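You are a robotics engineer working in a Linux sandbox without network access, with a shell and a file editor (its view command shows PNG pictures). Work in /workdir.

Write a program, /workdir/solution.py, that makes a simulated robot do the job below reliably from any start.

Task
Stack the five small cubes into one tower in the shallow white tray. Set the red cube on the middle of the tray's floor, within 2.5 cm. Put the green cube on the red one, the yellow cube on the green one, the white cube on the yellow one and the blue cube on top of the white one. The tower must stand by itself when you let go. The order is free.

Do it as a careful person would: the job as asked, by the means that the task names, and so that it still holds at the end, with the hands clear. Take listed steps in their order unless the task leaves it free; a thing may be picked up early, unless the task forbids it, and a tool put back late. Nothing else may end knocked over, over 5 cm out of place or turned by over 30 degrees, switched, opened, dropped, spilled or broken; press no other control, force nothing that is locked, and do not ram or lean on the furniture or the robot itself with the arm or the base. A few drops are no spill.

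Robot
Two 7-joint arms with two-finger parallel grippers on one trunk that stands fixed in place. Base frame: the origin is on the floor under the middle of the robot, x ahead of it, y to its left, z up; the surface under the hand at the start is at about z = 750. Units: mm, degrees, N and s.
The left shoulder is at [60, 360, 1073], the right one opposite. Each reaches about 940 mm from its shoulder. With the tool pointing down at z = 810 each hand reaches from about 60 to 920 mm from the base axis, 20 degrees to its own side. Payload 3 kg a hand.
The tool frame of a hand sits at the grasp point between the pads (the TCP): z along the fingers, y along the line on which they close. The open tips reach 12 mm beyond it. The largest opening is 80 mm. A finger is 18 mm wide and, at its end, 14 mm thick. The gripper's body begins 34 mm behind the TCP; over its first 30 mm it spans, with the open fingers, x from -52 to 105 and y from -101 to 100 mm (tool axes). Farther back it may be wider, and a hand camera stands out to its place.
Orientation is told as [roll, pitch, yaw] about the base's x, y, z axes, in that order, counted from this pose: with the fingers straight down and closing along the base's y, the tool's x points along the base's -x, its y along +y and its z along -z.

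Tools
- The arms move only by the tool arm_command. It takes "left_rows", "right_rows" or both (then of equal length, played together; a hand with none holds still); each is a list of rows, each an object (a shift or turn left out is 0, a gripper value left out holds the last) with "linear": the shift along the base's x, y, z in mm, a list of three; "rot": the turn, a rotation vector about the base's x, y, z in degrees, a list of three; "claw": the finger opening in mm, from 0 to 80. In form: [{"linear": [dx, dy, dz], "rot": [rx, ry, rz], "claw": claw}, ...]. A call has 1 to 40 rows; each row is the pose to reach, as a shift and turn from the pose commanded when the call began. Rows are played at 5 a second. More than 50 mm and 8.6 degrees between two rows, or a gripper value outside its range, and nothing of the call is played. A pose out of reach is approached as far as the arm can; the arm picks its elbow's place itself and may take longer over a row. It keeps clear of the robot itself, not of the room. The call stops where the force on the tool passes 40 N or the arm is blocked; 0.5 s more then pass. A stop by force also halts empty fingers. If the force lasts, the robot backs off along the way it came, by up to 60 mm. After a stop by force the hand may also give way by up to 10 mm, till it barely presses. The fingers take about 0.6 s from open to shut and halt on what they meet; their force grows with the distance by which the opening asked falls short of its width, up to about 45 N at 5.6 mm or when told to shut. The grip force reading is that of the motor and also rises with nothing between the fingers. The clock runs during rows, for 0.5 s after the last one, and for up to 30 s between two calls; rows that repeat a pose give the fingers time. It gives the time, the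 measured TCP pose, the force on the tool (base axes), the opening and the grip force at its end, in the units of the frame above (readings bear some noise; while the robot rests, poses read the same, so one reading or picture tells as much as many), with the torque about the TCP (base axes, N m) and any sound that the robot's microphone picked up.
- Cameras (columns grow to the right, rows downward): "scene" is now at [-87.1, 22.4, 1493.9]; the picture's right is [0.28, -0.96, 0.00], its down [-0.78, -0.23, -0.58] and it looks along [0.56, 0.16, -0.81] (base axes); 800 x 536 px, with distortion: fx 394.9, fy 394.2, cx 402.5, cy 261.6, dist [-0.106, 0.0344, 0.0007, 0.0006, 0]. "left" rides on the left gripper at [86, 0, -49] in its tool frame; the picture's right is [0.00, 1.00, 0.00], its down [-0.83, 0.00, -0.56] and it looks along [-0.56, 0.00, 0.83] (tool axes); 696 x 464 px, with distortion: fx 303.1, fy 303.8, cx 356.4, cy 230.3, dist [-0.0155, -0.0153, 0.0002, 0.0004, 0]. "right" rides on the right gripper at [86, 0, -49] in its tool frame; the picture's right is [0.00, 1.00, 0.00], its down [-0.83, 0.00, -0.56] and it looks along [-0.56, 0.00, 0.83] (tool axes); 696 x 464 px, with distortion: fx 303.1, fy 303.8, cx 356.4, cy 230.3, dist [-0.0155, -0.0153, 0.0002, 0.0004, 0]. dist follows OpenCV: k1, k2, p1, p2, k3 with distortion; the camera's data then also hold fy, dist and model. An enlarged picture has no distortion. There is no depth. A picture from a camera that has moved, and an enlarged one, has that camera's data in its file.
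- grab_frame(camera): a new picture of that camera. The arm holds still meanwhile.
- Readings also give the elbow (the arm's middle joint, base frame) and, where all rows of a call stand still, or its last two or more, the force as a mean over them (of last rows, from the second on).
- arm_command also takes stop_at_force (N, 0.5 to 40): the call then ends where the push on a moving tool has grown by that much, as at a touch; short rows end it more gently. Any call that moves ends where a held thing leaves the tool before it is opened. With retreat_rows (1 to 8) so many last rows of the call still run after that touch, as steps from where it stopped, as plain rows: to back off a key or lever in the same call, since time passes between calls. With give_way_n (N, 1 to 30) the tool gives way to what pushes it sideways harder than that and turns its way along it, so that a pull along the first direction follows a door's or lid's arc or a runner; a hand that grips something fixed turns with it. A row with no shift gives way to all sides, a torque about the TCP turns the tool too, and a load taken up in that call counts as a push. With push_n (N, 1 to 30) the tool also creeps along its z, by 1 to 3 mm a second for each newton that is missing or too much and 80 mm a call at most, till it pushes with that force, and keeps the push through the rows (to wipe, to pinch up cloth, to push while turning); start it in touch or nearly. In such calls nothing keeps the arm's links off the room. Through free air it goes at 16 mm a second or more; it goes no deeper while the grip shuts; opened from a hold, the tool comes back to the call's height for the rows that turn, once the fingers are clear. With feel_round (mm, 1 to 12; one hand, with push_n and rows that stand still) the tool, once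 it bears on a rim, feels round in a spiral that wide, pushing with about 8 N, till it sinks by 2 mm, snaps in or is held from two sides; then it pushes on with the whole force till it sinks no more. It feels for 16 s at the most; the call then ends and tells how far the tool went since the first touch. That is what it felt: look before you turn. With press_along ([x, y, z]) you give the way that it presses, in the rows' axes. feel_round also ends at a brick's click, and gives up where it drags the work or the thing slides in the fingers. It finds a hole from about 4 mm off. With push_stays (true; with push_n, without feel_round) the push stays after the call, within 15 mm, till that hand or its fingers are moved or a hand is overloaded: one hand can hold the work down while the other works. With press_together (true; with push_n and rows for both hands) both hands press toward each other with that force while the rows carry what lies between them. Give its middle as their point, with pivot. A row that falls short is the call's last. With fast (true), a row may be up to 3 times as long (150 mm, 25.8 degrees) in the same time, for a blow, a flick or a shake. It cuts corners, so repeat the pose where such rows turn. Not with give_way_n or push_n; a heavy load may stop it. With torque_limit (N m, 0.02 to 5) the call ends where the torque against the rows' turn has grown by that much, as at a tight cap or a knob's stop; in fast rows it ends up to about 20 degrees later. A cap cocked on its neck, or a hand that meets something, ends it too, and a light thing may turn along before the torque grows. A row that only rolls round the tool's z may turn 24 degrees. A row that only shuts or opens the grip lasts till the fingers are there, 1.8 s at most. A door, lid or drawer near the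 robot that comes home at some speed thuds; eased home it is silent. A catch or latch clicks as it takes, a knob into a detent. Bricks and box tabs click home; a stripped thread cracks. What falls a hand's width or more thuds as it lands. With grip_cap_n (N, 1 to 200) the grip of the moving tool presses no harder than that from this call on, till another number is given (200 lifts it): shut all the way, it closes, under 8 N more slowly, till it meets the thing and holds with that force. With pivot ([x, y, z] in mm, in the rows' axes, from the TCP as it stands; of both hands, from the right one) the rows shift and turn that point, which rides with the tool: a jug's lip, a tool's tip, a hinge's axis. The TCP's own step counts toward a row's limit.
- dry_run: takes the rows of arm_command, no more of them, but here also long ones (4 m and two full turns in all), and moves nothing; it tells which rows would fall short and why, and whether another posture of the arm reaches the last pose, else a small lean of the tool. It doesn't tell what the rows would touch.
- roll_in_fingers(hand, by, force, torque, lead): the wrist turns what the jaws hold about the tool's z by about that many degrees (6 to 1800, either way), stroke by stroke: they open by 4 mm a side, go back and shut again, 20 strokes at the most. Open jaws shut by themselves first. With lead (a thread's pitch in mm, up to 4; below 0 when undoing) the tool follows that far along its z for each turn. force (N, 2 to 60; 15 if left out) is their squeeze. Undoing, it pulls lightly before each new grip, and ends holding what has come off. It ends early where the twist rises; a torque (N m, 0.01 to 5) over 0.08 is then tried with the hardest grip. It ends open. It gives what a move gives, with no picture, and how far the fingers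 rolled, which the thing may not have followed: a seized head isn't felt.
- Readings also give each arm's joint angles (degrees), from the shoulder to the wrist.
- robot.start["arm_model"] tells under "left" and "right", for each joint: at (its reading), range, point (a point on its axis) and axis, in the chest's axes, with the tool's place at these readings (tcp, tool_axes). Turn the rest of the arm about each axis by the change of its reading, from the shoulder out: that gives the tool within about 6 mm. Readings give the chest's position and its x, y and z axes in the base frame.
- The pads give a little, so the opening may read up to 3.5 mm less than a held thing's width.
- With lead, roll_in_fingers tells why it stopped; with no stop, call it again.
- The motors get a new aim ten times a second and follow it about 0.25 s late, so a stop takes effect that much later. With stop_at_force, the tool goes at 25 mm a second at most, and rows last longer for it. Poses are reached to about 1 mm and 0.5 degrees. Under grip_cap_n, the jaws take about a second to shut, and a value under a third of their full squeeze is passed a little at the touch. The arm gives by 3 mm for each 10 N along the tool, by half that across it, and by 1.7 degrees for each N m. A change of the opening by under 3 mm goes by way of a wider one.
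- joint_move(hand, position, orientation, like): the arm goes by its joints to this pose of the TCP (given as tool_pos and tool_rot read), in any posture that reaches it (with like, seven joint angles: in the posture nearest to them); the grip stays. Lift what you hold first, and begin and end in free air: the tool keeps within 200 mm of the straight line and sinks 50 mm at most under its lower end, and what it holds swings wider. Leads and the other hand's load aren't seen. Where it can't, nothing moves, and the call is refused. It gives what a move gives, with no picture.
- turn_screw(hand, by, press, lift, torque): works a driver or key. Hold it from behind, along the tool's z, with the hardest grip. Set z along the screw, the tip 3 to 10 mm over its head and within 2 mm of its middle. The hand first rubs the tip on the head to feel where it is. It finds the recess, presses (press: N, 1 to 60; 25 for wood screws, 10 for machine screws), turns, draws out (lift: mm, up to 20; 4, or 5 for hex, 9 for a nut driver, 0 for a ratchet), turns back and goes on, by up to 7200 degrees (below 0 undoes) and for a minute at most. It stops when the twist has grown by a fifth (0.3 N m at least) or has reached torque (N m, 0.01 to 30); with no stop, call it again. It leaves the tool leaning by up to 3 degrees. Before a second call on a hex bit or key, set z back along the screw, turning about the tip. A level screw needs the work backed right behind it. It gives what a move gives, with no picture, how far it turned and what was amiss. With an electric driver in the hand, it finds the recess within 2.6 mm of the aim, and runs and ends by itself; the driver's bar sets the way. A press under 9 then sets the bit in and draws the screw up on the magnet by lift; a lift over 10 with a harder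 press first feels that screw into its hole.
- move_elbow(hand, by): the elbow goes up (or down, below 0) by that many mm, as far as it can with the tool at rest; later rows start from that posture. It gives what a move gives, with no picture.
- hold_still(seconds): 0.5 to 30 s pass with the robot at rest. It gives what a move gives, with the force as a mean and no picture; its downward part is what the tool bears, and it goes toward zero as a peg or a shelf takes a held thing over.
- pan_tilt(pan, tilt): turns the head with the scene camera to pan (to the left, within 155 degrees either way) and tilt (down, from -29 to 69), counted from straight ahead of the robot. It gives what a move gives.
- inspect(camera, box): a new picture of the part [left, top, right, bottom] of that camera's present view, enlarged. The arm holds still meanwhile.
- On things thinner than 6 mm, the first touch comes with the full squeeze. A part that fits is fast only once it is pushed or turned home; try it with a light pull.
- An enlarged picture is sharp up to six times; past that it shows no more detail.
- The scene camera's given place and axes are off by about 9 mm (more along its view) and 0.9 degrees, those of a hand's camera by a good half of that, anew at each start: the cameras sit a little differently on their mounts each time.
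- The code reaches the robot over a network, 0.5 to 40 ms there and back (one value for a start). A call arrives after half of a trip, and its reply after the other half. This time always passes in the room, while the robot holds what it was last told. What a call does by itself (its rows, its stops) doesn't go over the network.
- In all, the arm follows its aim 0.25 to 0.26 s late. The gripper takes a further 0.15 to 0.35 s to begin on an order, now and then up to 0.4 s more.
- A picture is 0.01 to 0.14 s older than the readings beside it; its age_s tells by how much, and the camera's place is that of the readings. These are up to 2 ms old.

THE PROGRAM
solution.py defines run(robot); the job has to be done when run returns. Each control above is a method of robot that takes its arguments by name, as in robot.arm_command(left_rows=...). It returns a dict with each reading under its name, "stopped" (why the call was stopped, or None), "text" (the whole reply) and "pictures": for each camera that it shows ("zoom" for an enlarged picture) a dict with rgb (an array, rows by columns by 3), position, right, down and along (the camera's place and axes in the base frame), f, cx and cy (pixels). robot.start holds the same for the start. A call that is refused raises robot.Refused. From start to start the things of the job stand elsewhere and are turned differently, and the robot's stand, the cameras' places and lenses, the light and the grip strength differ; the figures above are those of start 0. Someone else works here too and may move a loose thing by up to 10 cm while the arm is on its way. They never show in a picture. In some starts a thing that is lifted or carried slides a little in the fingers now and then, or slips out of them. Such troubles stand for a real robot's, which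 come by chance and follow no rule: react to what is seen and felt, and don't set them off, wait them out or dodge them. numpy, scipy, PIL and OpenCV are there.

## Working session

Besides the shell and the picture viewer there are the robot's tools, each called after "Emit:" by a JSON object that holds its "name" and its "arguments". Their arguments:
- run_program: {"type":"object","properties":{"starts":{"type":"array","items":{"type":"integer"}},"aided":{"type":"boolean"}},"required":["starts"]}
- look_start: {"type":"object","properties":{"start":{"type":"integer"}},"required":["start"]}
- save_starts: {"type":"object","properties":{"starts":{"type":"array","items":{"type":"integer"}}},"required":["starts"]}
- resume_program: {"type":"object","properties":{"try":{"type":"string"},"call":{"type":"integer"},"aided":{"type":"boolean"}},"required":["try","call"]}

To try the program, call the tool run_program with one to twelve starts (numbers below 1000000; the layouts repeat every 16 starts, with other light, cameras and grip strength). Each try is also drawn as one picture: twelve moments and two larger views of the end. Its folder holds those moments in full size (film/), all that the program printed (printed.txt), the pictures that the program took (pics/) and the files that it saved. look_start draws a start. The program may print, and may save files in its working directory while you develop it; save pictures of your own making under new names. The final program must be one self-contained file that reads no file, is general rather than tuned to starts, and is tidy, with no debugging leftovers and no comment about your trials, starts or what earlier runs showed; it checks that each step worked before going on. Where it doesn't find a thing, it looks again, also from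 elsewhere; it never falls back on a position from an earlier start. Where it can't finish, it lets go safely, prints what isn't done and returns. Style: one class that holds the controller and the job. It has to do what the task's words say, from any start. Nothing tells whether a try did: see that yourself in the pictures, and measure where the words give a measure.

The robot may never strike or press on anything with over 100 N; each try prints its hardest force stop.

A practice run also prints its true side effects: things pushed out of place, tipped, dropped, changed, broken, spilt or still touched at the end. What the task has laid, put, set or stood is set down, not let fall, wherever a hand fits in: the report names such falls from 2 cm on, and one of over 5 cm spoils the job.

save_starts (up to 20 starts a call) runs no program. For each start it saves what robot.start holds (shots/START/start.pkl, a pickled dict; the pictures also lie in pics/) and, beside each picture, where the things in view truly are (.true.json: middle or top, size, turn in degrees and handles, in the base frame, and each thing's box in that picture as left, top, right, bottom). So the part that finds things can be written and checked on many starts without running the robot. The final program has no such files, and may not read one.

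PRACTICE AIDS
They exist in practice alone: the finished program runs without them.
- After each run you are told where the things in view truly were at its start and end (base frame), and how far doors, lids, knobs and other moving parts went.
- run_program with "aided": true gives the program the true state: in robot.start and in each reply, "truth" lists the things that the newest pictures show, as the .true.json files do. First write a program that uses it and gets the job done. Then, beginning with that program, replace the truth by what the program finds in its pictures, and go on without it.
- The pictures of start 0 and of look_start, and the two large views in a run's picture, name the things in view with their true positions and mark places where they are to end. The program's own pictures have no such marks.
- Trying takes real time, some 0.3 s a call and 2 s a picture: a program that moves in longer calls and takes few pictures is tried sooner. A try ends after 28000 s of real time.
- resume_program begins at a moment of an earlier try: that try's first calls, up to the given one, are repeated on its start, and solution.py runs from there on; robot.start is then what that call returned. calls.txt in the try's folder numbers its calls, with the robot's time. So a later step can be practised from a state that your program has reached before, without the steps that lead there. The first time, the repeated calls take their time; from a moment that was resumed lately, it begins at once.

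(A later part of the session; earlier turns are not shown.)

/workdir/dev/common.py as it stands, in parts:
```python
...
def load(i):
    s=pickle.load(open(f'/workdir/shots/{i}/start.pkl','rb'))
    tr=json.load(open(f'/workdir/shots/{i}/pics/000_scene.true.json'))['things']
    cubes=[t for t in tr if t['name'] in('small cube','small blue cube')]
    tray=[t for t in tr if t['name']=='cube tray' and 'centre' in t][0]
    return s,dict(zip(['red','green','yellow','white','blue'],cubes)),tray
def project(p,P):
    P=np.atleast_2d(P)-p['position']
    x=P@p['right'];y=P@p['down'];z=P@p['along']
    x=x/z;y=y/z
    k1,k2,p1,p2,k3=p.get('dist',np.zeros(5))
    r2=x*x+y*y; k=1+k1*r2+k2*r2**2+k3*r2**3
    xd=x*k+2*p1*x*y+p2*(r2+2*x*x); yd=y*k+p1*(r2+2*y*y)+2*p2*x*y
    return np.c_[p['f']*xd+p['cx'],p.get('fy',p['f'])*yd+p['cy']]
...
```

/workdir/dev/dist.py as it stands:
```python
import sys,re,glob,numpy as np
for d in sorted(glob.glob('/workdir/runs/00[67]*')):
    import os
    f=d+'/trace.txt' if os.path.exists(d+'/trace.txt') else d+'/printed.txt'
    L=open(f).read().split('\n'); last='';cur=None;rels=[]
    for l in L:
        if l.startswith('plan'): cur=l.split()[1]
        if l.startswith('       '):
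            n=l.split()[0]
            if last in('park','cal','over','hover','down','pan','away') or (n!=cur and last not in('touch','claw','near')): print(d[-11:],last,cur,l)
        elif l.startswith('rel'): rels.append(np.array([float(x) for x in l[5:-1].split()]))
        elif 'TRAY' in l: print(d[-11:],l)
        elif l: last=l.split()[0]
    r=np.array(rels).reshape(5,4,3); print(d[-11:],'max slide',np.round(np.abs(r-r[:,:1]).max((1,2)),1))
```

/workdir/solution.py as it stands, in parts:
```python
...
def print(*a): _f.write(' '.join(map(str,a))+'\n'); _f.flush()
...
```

View /tmp/o1.png

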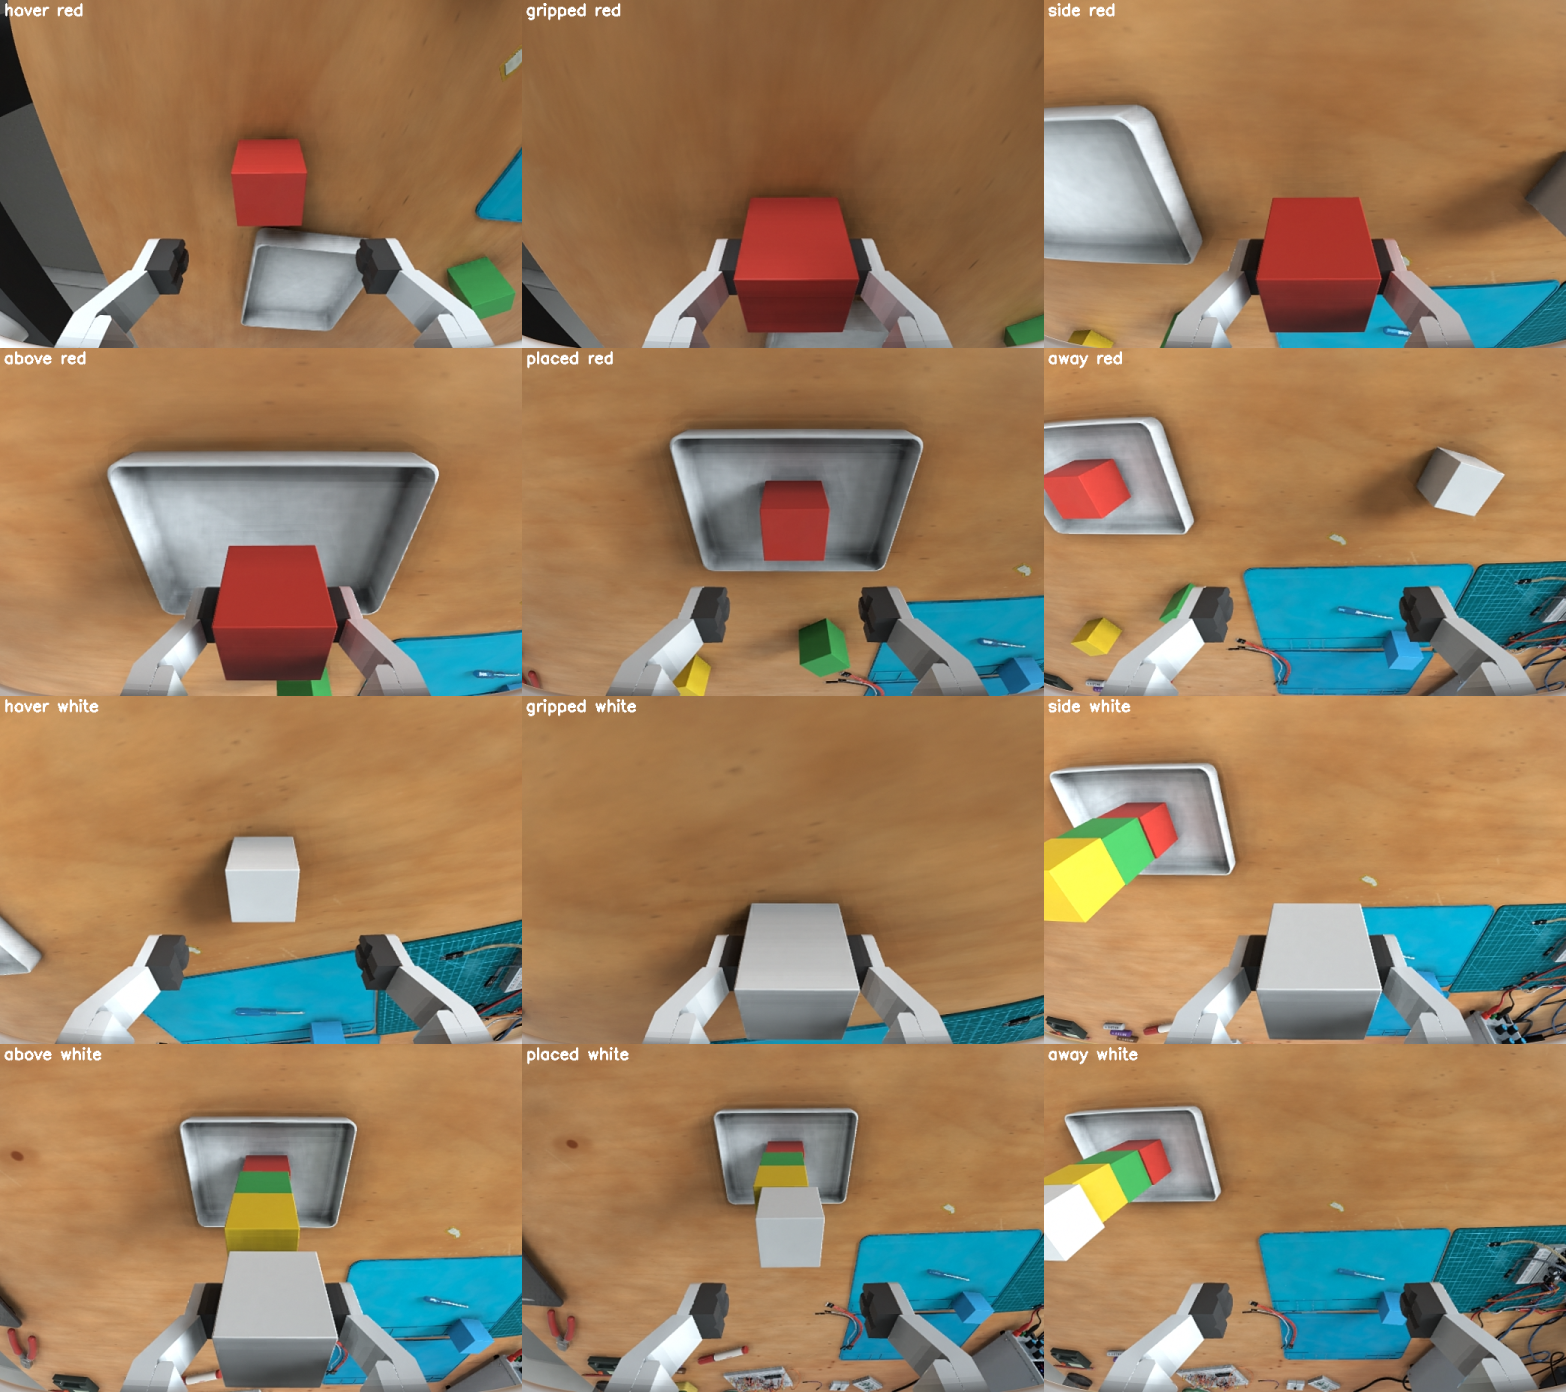

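View /tmp/o2.png

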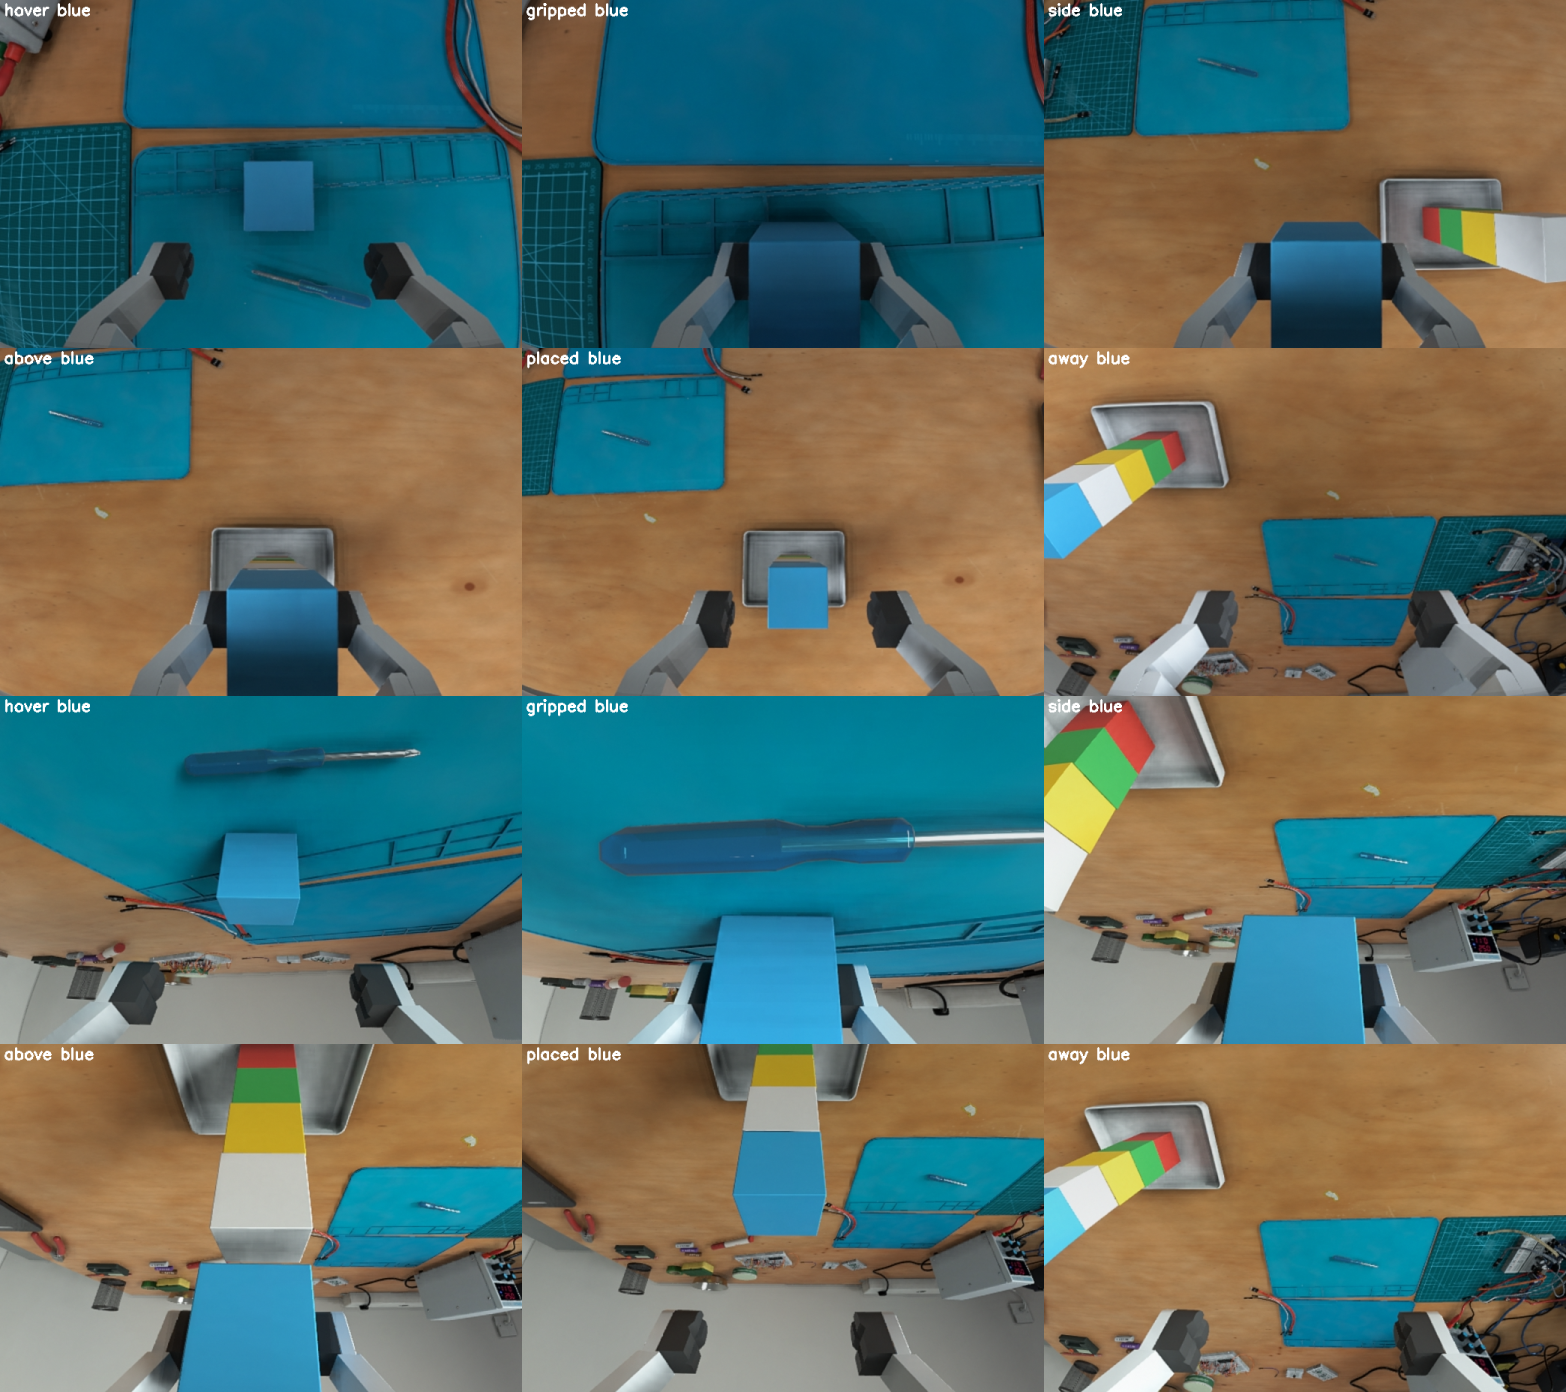

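Emit:
{"name": "run_program", "arguments": {"starts": [8,11,13,14,15,108,2001,3014], "aided": true}}

```text
start 8: the program ran to its end; ended at 143 s after 150 calls; force stops 0; side effects: none; picture: runs/008_start8/film.png
truly, at the start (base frame, mm): small cube middle [429.0, 126.0, 770.0], turned -139.0 degrees; cube tray top [550.0, -100.0, 752.0], turned -94.0 degrees; small cube middle [846.0, -185.0, 770.0], turned -92.0 degrees; small cube middle [671.0, -290.0, 770.0], turned -63.0 degrees; small cube middle [575.0, 146.0, 770.0], turned -155.0 degrees; small blue cube middle [800.0, 161.0, 772.0], turned -113.0 degrees; cube tray middle [550.0, -100.0, 760.0], turned -90.0 degrees; mini screwdriver middle [761.0, 181.0, 756.0], turned -106.0 degrees; near silicone mat middle [768.0, 163.0, 752.0], turned -88.0 degrees; white ribbon connector middle [696.0, 383.0, 753.0], turned -85.0 degrees; white jumper ribbon middle [698.0, 458.0, 771.0]; purple jumper ribbon middle [726.0, 472.0, 774.0]; purple ribbon connector middle [766.0, 443.0, 753.0], turned -8.0 degrees; violet ribbon plug middle [710.0, 506.0, 768.0], turned -89.0 degrees; navy ribbon plug middle [703.0, 511.0, 768.0], turned -89.0 degrees; wired breadboard middle [741.0, 488.0, 756.0], turned -89.0 degrees
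truly, at the end (base frame, mm): small cube middle [550.0, -100.0, 774.0], turned -90.0 degrees; cube tray top [550.0, -100.0, 752.0], turned -94.0 degrees; small cube middle [549.0, -100.0, 814.0], turned -90.0 degrees; small cube middle [551.0, -100.0, 854.0], turned -90.0 degrees; small cube middle [549.0, -100.0, 894.0], turned -90.0 degrees; small blue cube middle [549.0, -101.0, 934.0], turned -90.0 degrees; white jumper ribbon middle [698.0, 458.0, 771.0]; white ribbon connector middle [696.0, 383.0, 753.0], turned -85.0 degrees; cube tray middle [550.0, -100.0, 760.0], turned -90.0 degrees; navy ribbon plug middle [703.0, 511.0, 768.0], turned -89.0 degrees; purple jumper ribbon middle [726.0, 472.0, 774.0]; violet ribbon plug middle [710.0, 506.0, 768.0], turned -89.0 degrees; white ribbon plug middle [721.0, 509.0, 768.0], turned -89.0 degrees; short capacitor middle [742.0, 502.0, 768.0], turned -89.0 degrees; wired breadboard middle [741.0, 488.0, 756.0], turned -89.0 degrees
truly, parts that move: parts scale tare button slides from 0 (shut) to 2 (open) mm: -0 at the start, -0 to -0 on the way, -0 at the end; coarse current knob turns from 0 (shut) to 270 (open) degrees: 27 at the start, 27 to 27 on the way, 27 at the end

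start 11: the program ran to its end; ended at 146 s after 150 calls; force stops 0; side effects: none; picture: runs/008_start11/film.png
truly, at the start (base frame, mm): small cube middle [509.0, 100.0, 770.0], turned -47.0 degrees; cube tray top [600.0, -100.0, 752.0], turned -94.0 degrees; small cube middle [831.0, -129.0, 770.0], turned 111.0 degrees; small cube middle [721.0, -231.0, 770.0], turned -16.0 degrees; small cube middle [600.0, 154.0, 770.0], turned -162.0 degrees; small blue cube middle [850.0, 161.0, 772.0], turned -113.0 degrees; mini screwdriver middle [811.0, 181.0, 756.0], turned -106.0 degrees; white ribbon connector middle [746.0, 383.0, 753.0], turned -85.0 degrees; near silicone mat middle [818.0, 163.0, 752.0], turned -88.0 degrees; white jumper ribbon middle [748.0, 458.0, 771.0]; cube tray middle [600.0, -100.0, 760.0], turned -90.0 degrees; purple jumper ribbon middle [776.0, 472.0, 774.0]; purple ribbon connector middle [816.0, 443.0, 753.0], turned -8.0 degrees; rainbow jumper ribbon middle [846.0, 466.0, 778.0]; violet ribbon plug middle [760.0, 506.0, 768.0], turned -89.0 degrees; navy ribbon plug middle [753.0, 511.0, 768.0], turned -89.0 degrees
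truly, at the end (base frame, mm): small cube middle [599.0, -101.0, 774.0], turned 0.0 degrees; cube tray top [600.0, -100.0, 752.0], turned -94.0 degrees; small cube middle [598.0, -102.0, 814.0], turned 90.0 degrees; small cube middle [599.0, -100.0, 854.0], turned 0.0 degrees; small cube middle [597.0, -102.0, 894.0], turned 180.0 degrees; small blue cube middle [597.0, -101.0, 934.0], turned -90.0 degrees; cube tray middle [600.0, -100.0, 760.0], turned -90.0 degrees; white jumper ribbon middle [748.0, 458.0, 771.0]; white ribbon connector middle [746.0, 383.0, 753.0], turned -85.0 degrees
truly, parts that move: parts scale tare button slides from 0 (shut) to 2 (open) mm: -0 at the start, -0 to -0 on the way, -0 at the end; coarse current knob turns from 0 (shut) to 270 (open) degrees: 27 at the start, 27 to 27 on the way, 27 at the end; fine current knob turns from 0 (shut) to 270 (open) degrees: 185 at the start, 185 to 185 on the way, 185 at the end

start 13: the program ran to its end; ended at 143 s after 150 calls; force stops 0; side effects: none; picture: runs/008_start13/film.png
truly, at the start (base frame, mm): small cube middle [503.0, 258.0, 770.0], turned -10.0 degrees; cube tray top [600.0, -100.0, 752.0], turned -94.0 degrees; small cube middle [780.0, -100.0, 770.0], turned -70.0 degrees; small cube middle [703.0, -300.0, 770.0], turned -110.0 degrees; small cube middle [625.0, 273.0, 770.0], turned 59.0 degrees; small blue cube middle [850.0, 161.0, 772.0], turned -113.0 degrees; white ribbon connector middle [746.0, 383.0, 753.0], turned -85.0 degrees; white jumper ribbon middle [748.0, 458.0, 771.0]; cube tray middle [600.0, -100.0, 760.0], turned -90.0 degrees; purple jumper ribbon middle [776.0, 472.0, 774.0]; navy ribbon plug middle [753.0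, 511.0, 768.0], turned -89.0 degrees; violet ribbon plug middle [760.0, 506.0, 768.0], turned -89.0 degrees; white ribbon plug middle [771.0, 509.0, 768.0], turned -89.0 degrees; purple ribbon connector middle [816.0, 443.0, 753.0], turned -8.0 degrees; short capacitor middle [792.0, 502.0, 768.0], turned -89.0 degrees; wired breadboard middle [791.0, 488.0, 756.0], turned -89.0 degrees
truly, at the end (base frame, mm): small cube middle [600.0, -100.0, 774.0], turned 0.0 degrees; cube tray top [600.0, -100.0, 752.0], turned -94.0 degrees; small cube middle [599.0, -99.0, 814.0], turned -90.0 degrees; small cube middle [600.0, -100.0, 854.0], turned -90.0 degrees; small cube middle [601.0, -100.0, 894.0], turned 90.0 degrees; small blue cube middle [601.0, -99.0, 934.0], turned -90.0 degrees; white jumper ribbon middle [748.0, 458.0, 771.0]; cube tray middle [600.0, -100.0, 760.0], turned -90.0 degrees; white ribbon connector middle [746.0, 383.0, 753.0], turned -85.0 degrees
truly, parts that move: parts scale tare button slides from 0 (shut) to 2 (open) mm: -0 at the start, -0 to -0 on the way, -0 at the end; coarse current knob turns from 0 (shut) to 270 (open) degrees: 27 at the start, 27 to 27 on the way, 27 at the end; fine current knob turns from 0 (shut) to 270 (open) degrees: 185 at the start, 185 to 185 on the way, 185 at the end

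start 14: the program ran to its end; ended at 145 s after 150 calls; force stops 0; side effects: none; picture: runs/008_start14/film.png
truly, at the start (base frame, mm): small cube middle [455.0, 103.0, 770.0], turned -78.0 degrees; cube tray top [550.0, -50.0, 752.0], turned -94.0 degrees; small cube middle [759.0, -7.0, 770.0], turned -126.0 degrees; small cube middle [787.0, -203.0, 770.0], turned 130.0 degrees; small cube middle [535.0, 167.0, 770.0], turned -10.0 degrees; small blue cube middle [691.0, 169.0, 772.0], turned -103.0 degrees; cube tray middle [550.0, -50.0, 760.0], turned -90.0 degrees; mini screwdriver middle [761.0, 231.0, 756.0], turned -106.0 degrees; near silicone mat middle [768.0, 213.0, 752.0], turned -88.0 degrees; white ribbon connector middle [696.0, 433.0, 753.0], turned -85.0 degrees; white jumper ribbon middle [698.0, 508.0, 771.0]; purple jumper ribbon middle [726.0, 522.0, 774.0]; parts scale middle [725.0, -565.0, 759.0], turned -90.0 degrees; purple ribbon connector middle [766.0, 493.0, 753.0], turned -8.0 degrees; violet ribbon plug middle [710.0, 556.0, 768.0], turned -89.0 degrees; navy ribbon plug middle [703.0, 561.0, 768.0], turned -89.0 degrees
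truly, at the end (base frame, mm): small cube middle [551.0, -50.0, 774.0], turned 0.0 degrees; cube tray top [550.0, -50.0, 752.0], turned -94.0 degrees; small cube middle [550.0, -49.0, 814.0], turned 180.0 degrees; small cube middle [549.0, -49.0, 854.0], turned 90.0 degrees; small cube middle [547.0, -49.0, 894.0], turned 0.0 degrees; small blue cube middle [548.0, -49.0, 934.0], turned -90.0 degrees; white ribbon connector middle [696.0, 433.0, 753.0], turned -85.0 degrees; white jumper ribbon middle [698.0, 508.0, 771.0]; parts scale tare button middle [639.0, -620.0, 769.0], slid to -0.0 (shut 0.0, open 2.0); purple jumper ribbon middle [726.0, 522.0, 774.0]; navy ribbon plug middle [703.0, 561.0, 768.0], turned -89.0 degrees; violet ribbon plug middle [710.0, 556.0, 768.0], turned -89.0 degrees
truly, parts that move: parts scale tare button slides from 0 (shut) to 2 (open) mm: -0 at the start, -0 to -0 on the way, -0 at the end

start 15: the program ran to its end; ended at 146 s after 150 calls; force stops 0; side effects: none; picture: runs/008_start15/film.png
truly, at the start (base frame, mm): small cube middle [396.0, 149.0, 770.0], turned -139.0 degrees; cube tray top [500.0, -100.0, 752.0], turned -94.0 degrees; small cube middle [694.0, -102.0, 770.0], turned -6.0 degrees; small cube middle [815.0, -277.0, 770.0], turned 171.0 degrees; small cube middle [532.0, 261.0, 770.0], turned -147.0 degrees; small blue cube middle [750.0, 161.0, 772.0], turned -113.0 degrees; white ribbon connector middle [646.0, 383.0, 753.0], turned -85.0 degrees; cube tray middle [500.0, -100.0, 760.0], turned -90.0 degrees; white jumper ribbon middle [648.0, 458.0, 771.0]; purple jumper ribbon middle [676.0, 472.0, 774.0]; mini screwdriver middle [711.0, 181.0, 756.0],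 turned -106.0 degrees; near silicone mat middle [718.0, 163.0, 752.0], turned -88.0 degrees; rainbow jumper ribbon middle [746.0, 466.0, 778.0]; purple ribbon connector middle [716.0, 443.0, 753.0], turned -8.0 degrees; navy jumper ribbon middle [730.0, 509.0, 792.0]; violet jumper ribbon middle [743.0, 494.0, 784.0]
truly, at the end (base frame, mm): small cube middle [500.0, -101.0, 774.0], turned -90.0 degrees; cube tray top [500.0, -100.0, 752.0], turned -94.0 degrees; small cube middle [500.0, -100.0, 814.0], turned 0.0 degrees; small cube middle [501.0, -100.0, 854.0], turned -180.0 degrees; small cube middle [501.0, -99.0, 894.0], turned 180.0 degrees; small blue cube middle [500.0, -97.0, 934.0], turned -90.0 degrees; white jumper ribbon middle [648.0, 458.0, 771.0]; white ribbon connector middle [646.0, 383.0, 753.0], turned -85.0 degrees; purple jumper ribbon middle [676.0, 472.0, 774.0]; navy ribbon plug middle [653.0, 511.0, 768.0], turned -89.0 degrees; violet ribbon plug middle [660.0, 506.0, 768.0], turned -89.0 degrees; white ribbon plug middle [671.0, 509.0, 768.0], turned -89.0 degrees; cube tray middle [500.0, -100.0, 760.0], turned -90.0 degrees; short capacitor middle [692.0, 502.0, 768.0], turned -89.0 degrees; wired breadboard middle [691.0, 488.0, 756.0], turned -89.0 degrees; medium capacitor middle [702.0, 510.0, 769.0], turned -89.0 degrees
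truly, parts that move: parts scale tare button slides from 0 (shut) to 2 (open) mm: -0 at the start, -0 to -0 on the way, -0 at the end; coarse current knob turns from 0 (shut) to 270 (open) degrees: 27 at the start, 27 to 27 on the way, 27 at the end; fine current knob turns from 0 (shut) to 270 (open) degrees: 185 at the start, 185 to 185 on the way, 185 at the end

start 108: the program ran to its end; ended at 141 s after 150 calls; force stops 0; side effects: none; picture: runs/008_start108/film.png
truly, at the start (base frame, mm): small cube middle [508.0, 106.0, 770.0], turned 11.0 degrees; cube tray top [600.0, -100.0, 752.0], turned -94.0 degrees; small cube middle [767.0, -151.0, 770.0], turned -154.0 degrees; small cube middle [745.0, -248.0, 770.0], turned 99.0 degrees; small cube middle [623.0, 184.0, 770.0], turned 19.0 degrees; small blue cube middle [850.0, 161.0, 772.0], turned -113.0 degrees; cube tray middle [600.0, -100.0, 760.0], turned -90.0 degrees; white ribbon connector middle [746.0, 383.0, 753.0], turned -85.0 degrees; white jumper ribbon middle [748.0, 458.0, 771.0]; purple jumper ribbon middle [776.0, 472.0, 774.0]; mini screwdriver middle [811.0, 181.0, 756.0], turned -106.0 degrees; navy ribbon plug middle [753.0, 511.0, 768.0], turned -89.0 degrees; near silicone mat middle [818.0, 163.0, 752.0], turned -88.0 degrees; purple ribbon connector middle [816.0, 443.0, 753.0], turned -8.0 degrees; wired breadboard middle [791.0, 488.0, 756.0], turned -89.0 degrees; short capacitor middle [792.0, 502.0, 768.0], turned -89.0 degrees
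truly, at the end (base frame, mm): small cube middle [600.0, -100.0, 774.0], turned 0.0 degrees; cube tray top [600.0, -100.0, 752.0], turned -94.0 degrees; small cube middle [599.0, -100.0, 814.0], turned 180.0 degrees; small cube middle [599.0, -100.0, 854.0], turned 90.0 degrees; small cube middle [601.0, -100.0, 894.0], turned 0.0 degrees; small blue cube middle [599.0, -101.0, 934.0], turned -90.0 degrees; cube tray middle [600.0, -100.0, 760.0], turned -90.0 degrees; white jumper ribbon middle [748.0, 458.0, 771.0]; white ribbon connector middle [746.0, 383.0, 753.0], turned -85.0 degrees
truly, parts that move: parts scale tare button slides from 0 (shut) to 2 (open) mm: -0 at the start, -0 to -0 on the way, -0 at the end; coarse current knob turns from 0 (shut) to 270 (open) degrees: 27 at the start, 27 to 27 on the way, 27 at the end; fine current knob turns from 0 (shut) to 270 (open) degrees: 185 at the start, 185 to 185 on the way, 185 at the end

start 2001: the program ran to its end; ended at 151 s after 150 calls; force stops 0; side effects: none; picture: runs/008_start2001/film.png
truly, at the start (base frame, mm): small cube middle [488.0, 89.0, 770.0], turned 80.0 degrees; cube tray top [600.0, -100.0, 752.0], turned -94.0 degrees; small cube middle [851.0, -123.0, 770.0], turned -79.0 degrees; small cube middle [727.0, -200.0, 770.0], turned 40.0 degrees; small cube middle [589.0, 272.0, 770.0], turned 28.0 degrees; small blue cube middle [865.0, 186.0, 773.0], turned 4.0 degrees; cube tray middle [600.0, -100.0, 760.0], turned -90.0 degrees; white ribbon connector middle [746.0, 383.0, 753.0], turned -85.0 degrees; white jumper ribbon middle [748.0, 458.0, 771.0]; mini screwdriver middle [811.0, 181.0, 756.0], turned -106.0 degrees; purple jumper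 ribbon middle [776.0, 472.0, 774.0]; near silicone mat middle [818.0, 163.0, 752.0], turned -88.0 degrees
truly, at the end (base frame, mm): small cube middle [601.0, -100.0, 774.0], turned 90.0 degrees; cube tray top [600.0, -100.0, 752.0], turned -94.0 degrees; small cube middle [600.0, -102.0, 814.0], turned -90.0 degrees; small cube middle [599.0, -102.0, 854.0], turned 0.0 degrees; small cube middle [599.0, -103.0, 894.0], turned 0.0 degrees; small blue cube middle [599.0, -102.0, 934.0], turned 0.0 degrees; white jumper ribbon middle [748.0, 458.0, 771.0]; white ribbon connector middle [746.0, 383.0, 753.0], turned -85.0 degrees; cube tray middle [600.0, -100.0, 760.0], turned -90.0 degrees
truly, parts that move: parts scale tare button slides from 0 (shut) to 2 (open) mm: -0 at the start, -0 to -0 on the way, -0 at the end; coarse current knob turns from 0 (shut) to 270 (open) degrees: 27 at the start, 27 to 27 on the way, 27 at the end

start 3014: the program ran to its end; ended at 152 s after 150 calls; force stops 0; side effects: none; picture: runs/008_start3014/film.png
truly, at the start (base frame, mm): small cube middle [561.0, -19.0, 770.0], turned 3.0 degrees; cube tray top [600.0, -150.0, 752.0], turned -94.0 degrees; small cube middle [832.0, -159.0, 770.0], turned -119.0 degrees; small cube middle [902.0, -294.0, 770.0], turned 111.0 degrees; small cube middle [649.0, 60.0, 770.0], turned -160.0 degrees; small blue cube middle [850.0, 111.0, 772.0], turned -113.0 degrees; cube tray middle [600.0, -150.0, 760.0], turned -90.0 degrees; mini screwdriver middle [811.0, 131.0, 756.0], turned -106.0 degrees; near silicone mat middle [818.0, 113.0, 752.0], turned -88.0 degrees; white ribbon connector middle [746.0, 333.0, 753.0], turned -85.0 degrees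; white jumper ribbon middle [748.0, 408.0, 771.0]; purple jumper ribbon middle [776.0, 422.0, 774.0]; purple ribbon connector middle [816.0, 393.0, 753.0], turned -8.0 degrees; violet ribbon plug middle [760.0, 456.0, 768.0], turned -89.0 degrees; navy ribbon plug middle [753.0, 461.0, 768.0], turned -89.0 degrees
truly, at the end (base frame, mm): small cube middle [599.0, -150.0, 774.0], turned 0.0 degrees; cube tray top [600.0, -150.0, 752.0], turned -94.0 degrees; small cube middle [602.0, -148.0, 814.0], turned -90.0 degrees; small cube middle [601.0, -148.0, 854.0], turned 90.0 degrees; small cube middle [603.0, -148.0, 894.0], turned -91.0 degrees; small blue cube middle [602.0, -148.0, 934.0], turned -90.0 degrees; cube tray middle [600.0, -150.0, 760.0], turned -90.0 degrees; white jumper ribbon middle [748.0, 408.0, 771.0]; white ribbon connector middle [746.0, 333.0, 753.0], turned -85.0 degrees; navy ribbon plug middle [753.0, 461.0, 768.0], turned -89.0 degrees
truly, parts that move: parts scale tare button slides from 0 (shut) to 2 (open) mm: -0 at the start, -0 to -0 on the way, -0 at the end; coarse current knob turns from 0 (shut) to 270 (open) degrees: 27 at the start, 27 to 27 on the way, 27 at the end
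```

```bash
cd /workdir; sed -i 's/00\[67\]/008/' dev/dist.py; python3 dev/dist.py; cp solution.py dev/aided_collect.py; du -sh runs; df -h . | tail -1
```

```text
08_start108 max slide [0.6 0.9 0.6 0.8 0.9]
008_start11 max slide [0.7 0.8 0.6 0.8 0.8]
008_start13 max slide [0.5 0.4 0.5 0.5 0.8]
008_start14 max slide [0.7 0.9 0.7 0.6 0.7]
008_start15 max slide [1.3 0.7 0.6 0.8 0.8]
8_start2001 max slide [0.7 0.5 0.8 0.7 0.5]
8_start3014 max slide [1.2 0.8 0.7 0.7 1.1]
/008_start8 max slide [0.5 0.4 0.7 1.1 1. ]
1.5G	runs
/dev/vda        252G  3.0G   79G   4% /
```

```bash
cd /workdir/dev; cat > colstat.py <<'E'
from common import *
import glob
N=['red','green','yellow','white','blue']
out={n:[] for n in N+['wood','mat','tray']}
def hsv(px):
    return cv2.cvtColor(px[None].astype(np.float32)/255,cv2.COLOR_RGB2HSV)[0]
def add(p,cubes,tray,cam):
    im=cv2.blur(p['rgb'],(3,3))
    def at(P):
        P=np.atleast_2d(P); 
        if ((P-p['position'])@p['along']).min()<30: return None
        d=P-p['position']; 
        if np.abs(d@p['right']/(d@p['along'])).max()>1.2 or np.abs(d@p['down']/(d@p['along'])).max()>1: return None
        q=project(p,P).round().astype(int)
        if q.min()<3 or q[:,0].max()>=im.shape[1]-3 or q[:,1].max()>=(im.shape[0] if cam=='scene' else 310): return None
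        return np.median(im[q[:,1],q[:,0]],0)
    for n,t in cubes.items():
        if t['centre'][2]>780: continue
        a=np.radians(t['yaw']); c=np.array(t['centre'])
        for nv in [(0,0,1)]+[(np.cos(a+k*np.pi/2),np.sin(a+k*np.pi/2),0) for k in range(4)]:
            nv=np.array(nv); f=c+20*nv; v=p['position']-f
            if nv@v/np.linalg.norm(v)>0.45 and np.linalg.norm(v)<450:
                x=at(f)
                if x is not None: out[n].append(np.r_[x,nv[2]])
    T=np.array(tray['centre'])
    for n,P in [('wood',T+[-90,-60,-10]),('wood',T+[60,-220,-10]),('mat',T+[170,200,-8]),('mat',T+[170,340,-8]),('mat',T+[380,300,-8]),('tray',T+[0,50,-6])]:
        x=at(P)
        if x is not None: out[n].append(np.r_[x,1])
for d in sorted(glob.glob('/workdir/runs/00[678]*')):
    for e in pickle.load(open(d+'/log.pkl','rb')):
        if e['tag'].split()[0] in('cal','over','hover'): add(e['pic'],e['cubes'],e['tray'],e['cam'])
for i in range(32):
    s,cubes,tray=load(i)
    for c in('left','right'): add(s['pictures'][c],cubes,tray,c)
W=np.full((500,1500,3),128,np.uint8)
for n,v in out.items():
    v=np.array(v); 
    for top in(1,0):
        w=v[v[:,3]==top][:,:3]
        if len(w)==0: continue
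        h=hsv(w); 
        if n=='red': h[:,0]=(h[:,0]+180)%360-180
        print(n,top,len(w),'H',np.percentile(h[:,0],[1,5,50,95,99]).round(),'S',np.percentile(h[:,1],[1,5,50,95,99]).round(2),'V',np.percentile(h[:,2],[1,5,50,95,99]).round(2))
        for c,x in zip(w,h): cv2.circle(W,(int(((x[0]+20)%360)*5.5),int(490-x[1]*480)),3 if n not in('mat','wood','tray') else 1,tuple(map(int,c[::-1])) if n not in('mat','wood','tray') else (0,0,0),-1)
cv2.imwrite('/tmp/o.png',W)
E
python3 colstat.py
```

```text
red 1 206 H [  0.   1.   3.  97. 139.] S [0.59 0.61 0.67 0.72 0.72] V [0.5  0.62 0.75 0.87 0.95]
red 0 62 H [1. 2. 4. 6. 6.] S [0.63 0.65 0.72 0.78 0.84] V [0.31 0.38 0.65 0.93 1.  ]
green 1 107 H [121. 130. 136. 140. 141.] S [0.53 0.57 0.61 0.63 0.65] V [0.42 0.44 0.56 0.69 0.71]
green 0 84 H [110. 111. 126. 136. 137.] S [0.53 0.53 0.57 0.62 0.64] V [0.22 0.26 0.39 0.67 0.69]
yellow 1 108 H [43. 43. 51. 55. 56.] S [0.68 0.7  0.75 0.8  0.82] V [0.52 0.54 0.71 0.87 0.94]
yellow 0 90 H [39. 41. 49. 53. 54.] S [0.74 0.75 0.79 0.85 0.88] V [0.4  0.41 0.7  0.87 0.9 ]
white 1 139 H [  0.  34. 201. 213. 224.] S [0.   0.02 0.06 0.16 0.16] V [0.6  0.65 0.88 1.   1.  ]
white 0 115 H [  0.  10.  29. 211. 220.] S [0.01 0.02 0.14 0.28 0.3 ] V [0.35 0.36 0.49 0.93 1.  ]
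blue 1 61 H [199. 199. 201. 203. 203.] S [0.71 0.71 0.75 0.77 0.78] V [0.53 0.62 0.84 1.   1.  ]
blue 0 81 H [197. 199. 201. 204. 206.] S [0.72 0.74 0.81 0.87 0.89] V [0.4  0.42 0.73 1.   1.  ]
wood 1 185 H [25. 27. 30. 33. 36.] S [0.45 0.46 0.51 0.58 0.66] V [0.47 0.52 0.68 0.8  0.89]
mat 1 354 H [186. 189. 192. 196. 201.] S [0.73 0.92 1.   1.   1.  ] V [0.46 0.53 0.75 0.94 1.  ]
tray 1 196 H [  9.  29. 203. 280. 342.] S [0.01 0.02 0.07 0.17 0.6 ] V [0.44 0.49 0.64 0.92 1.  ]
```

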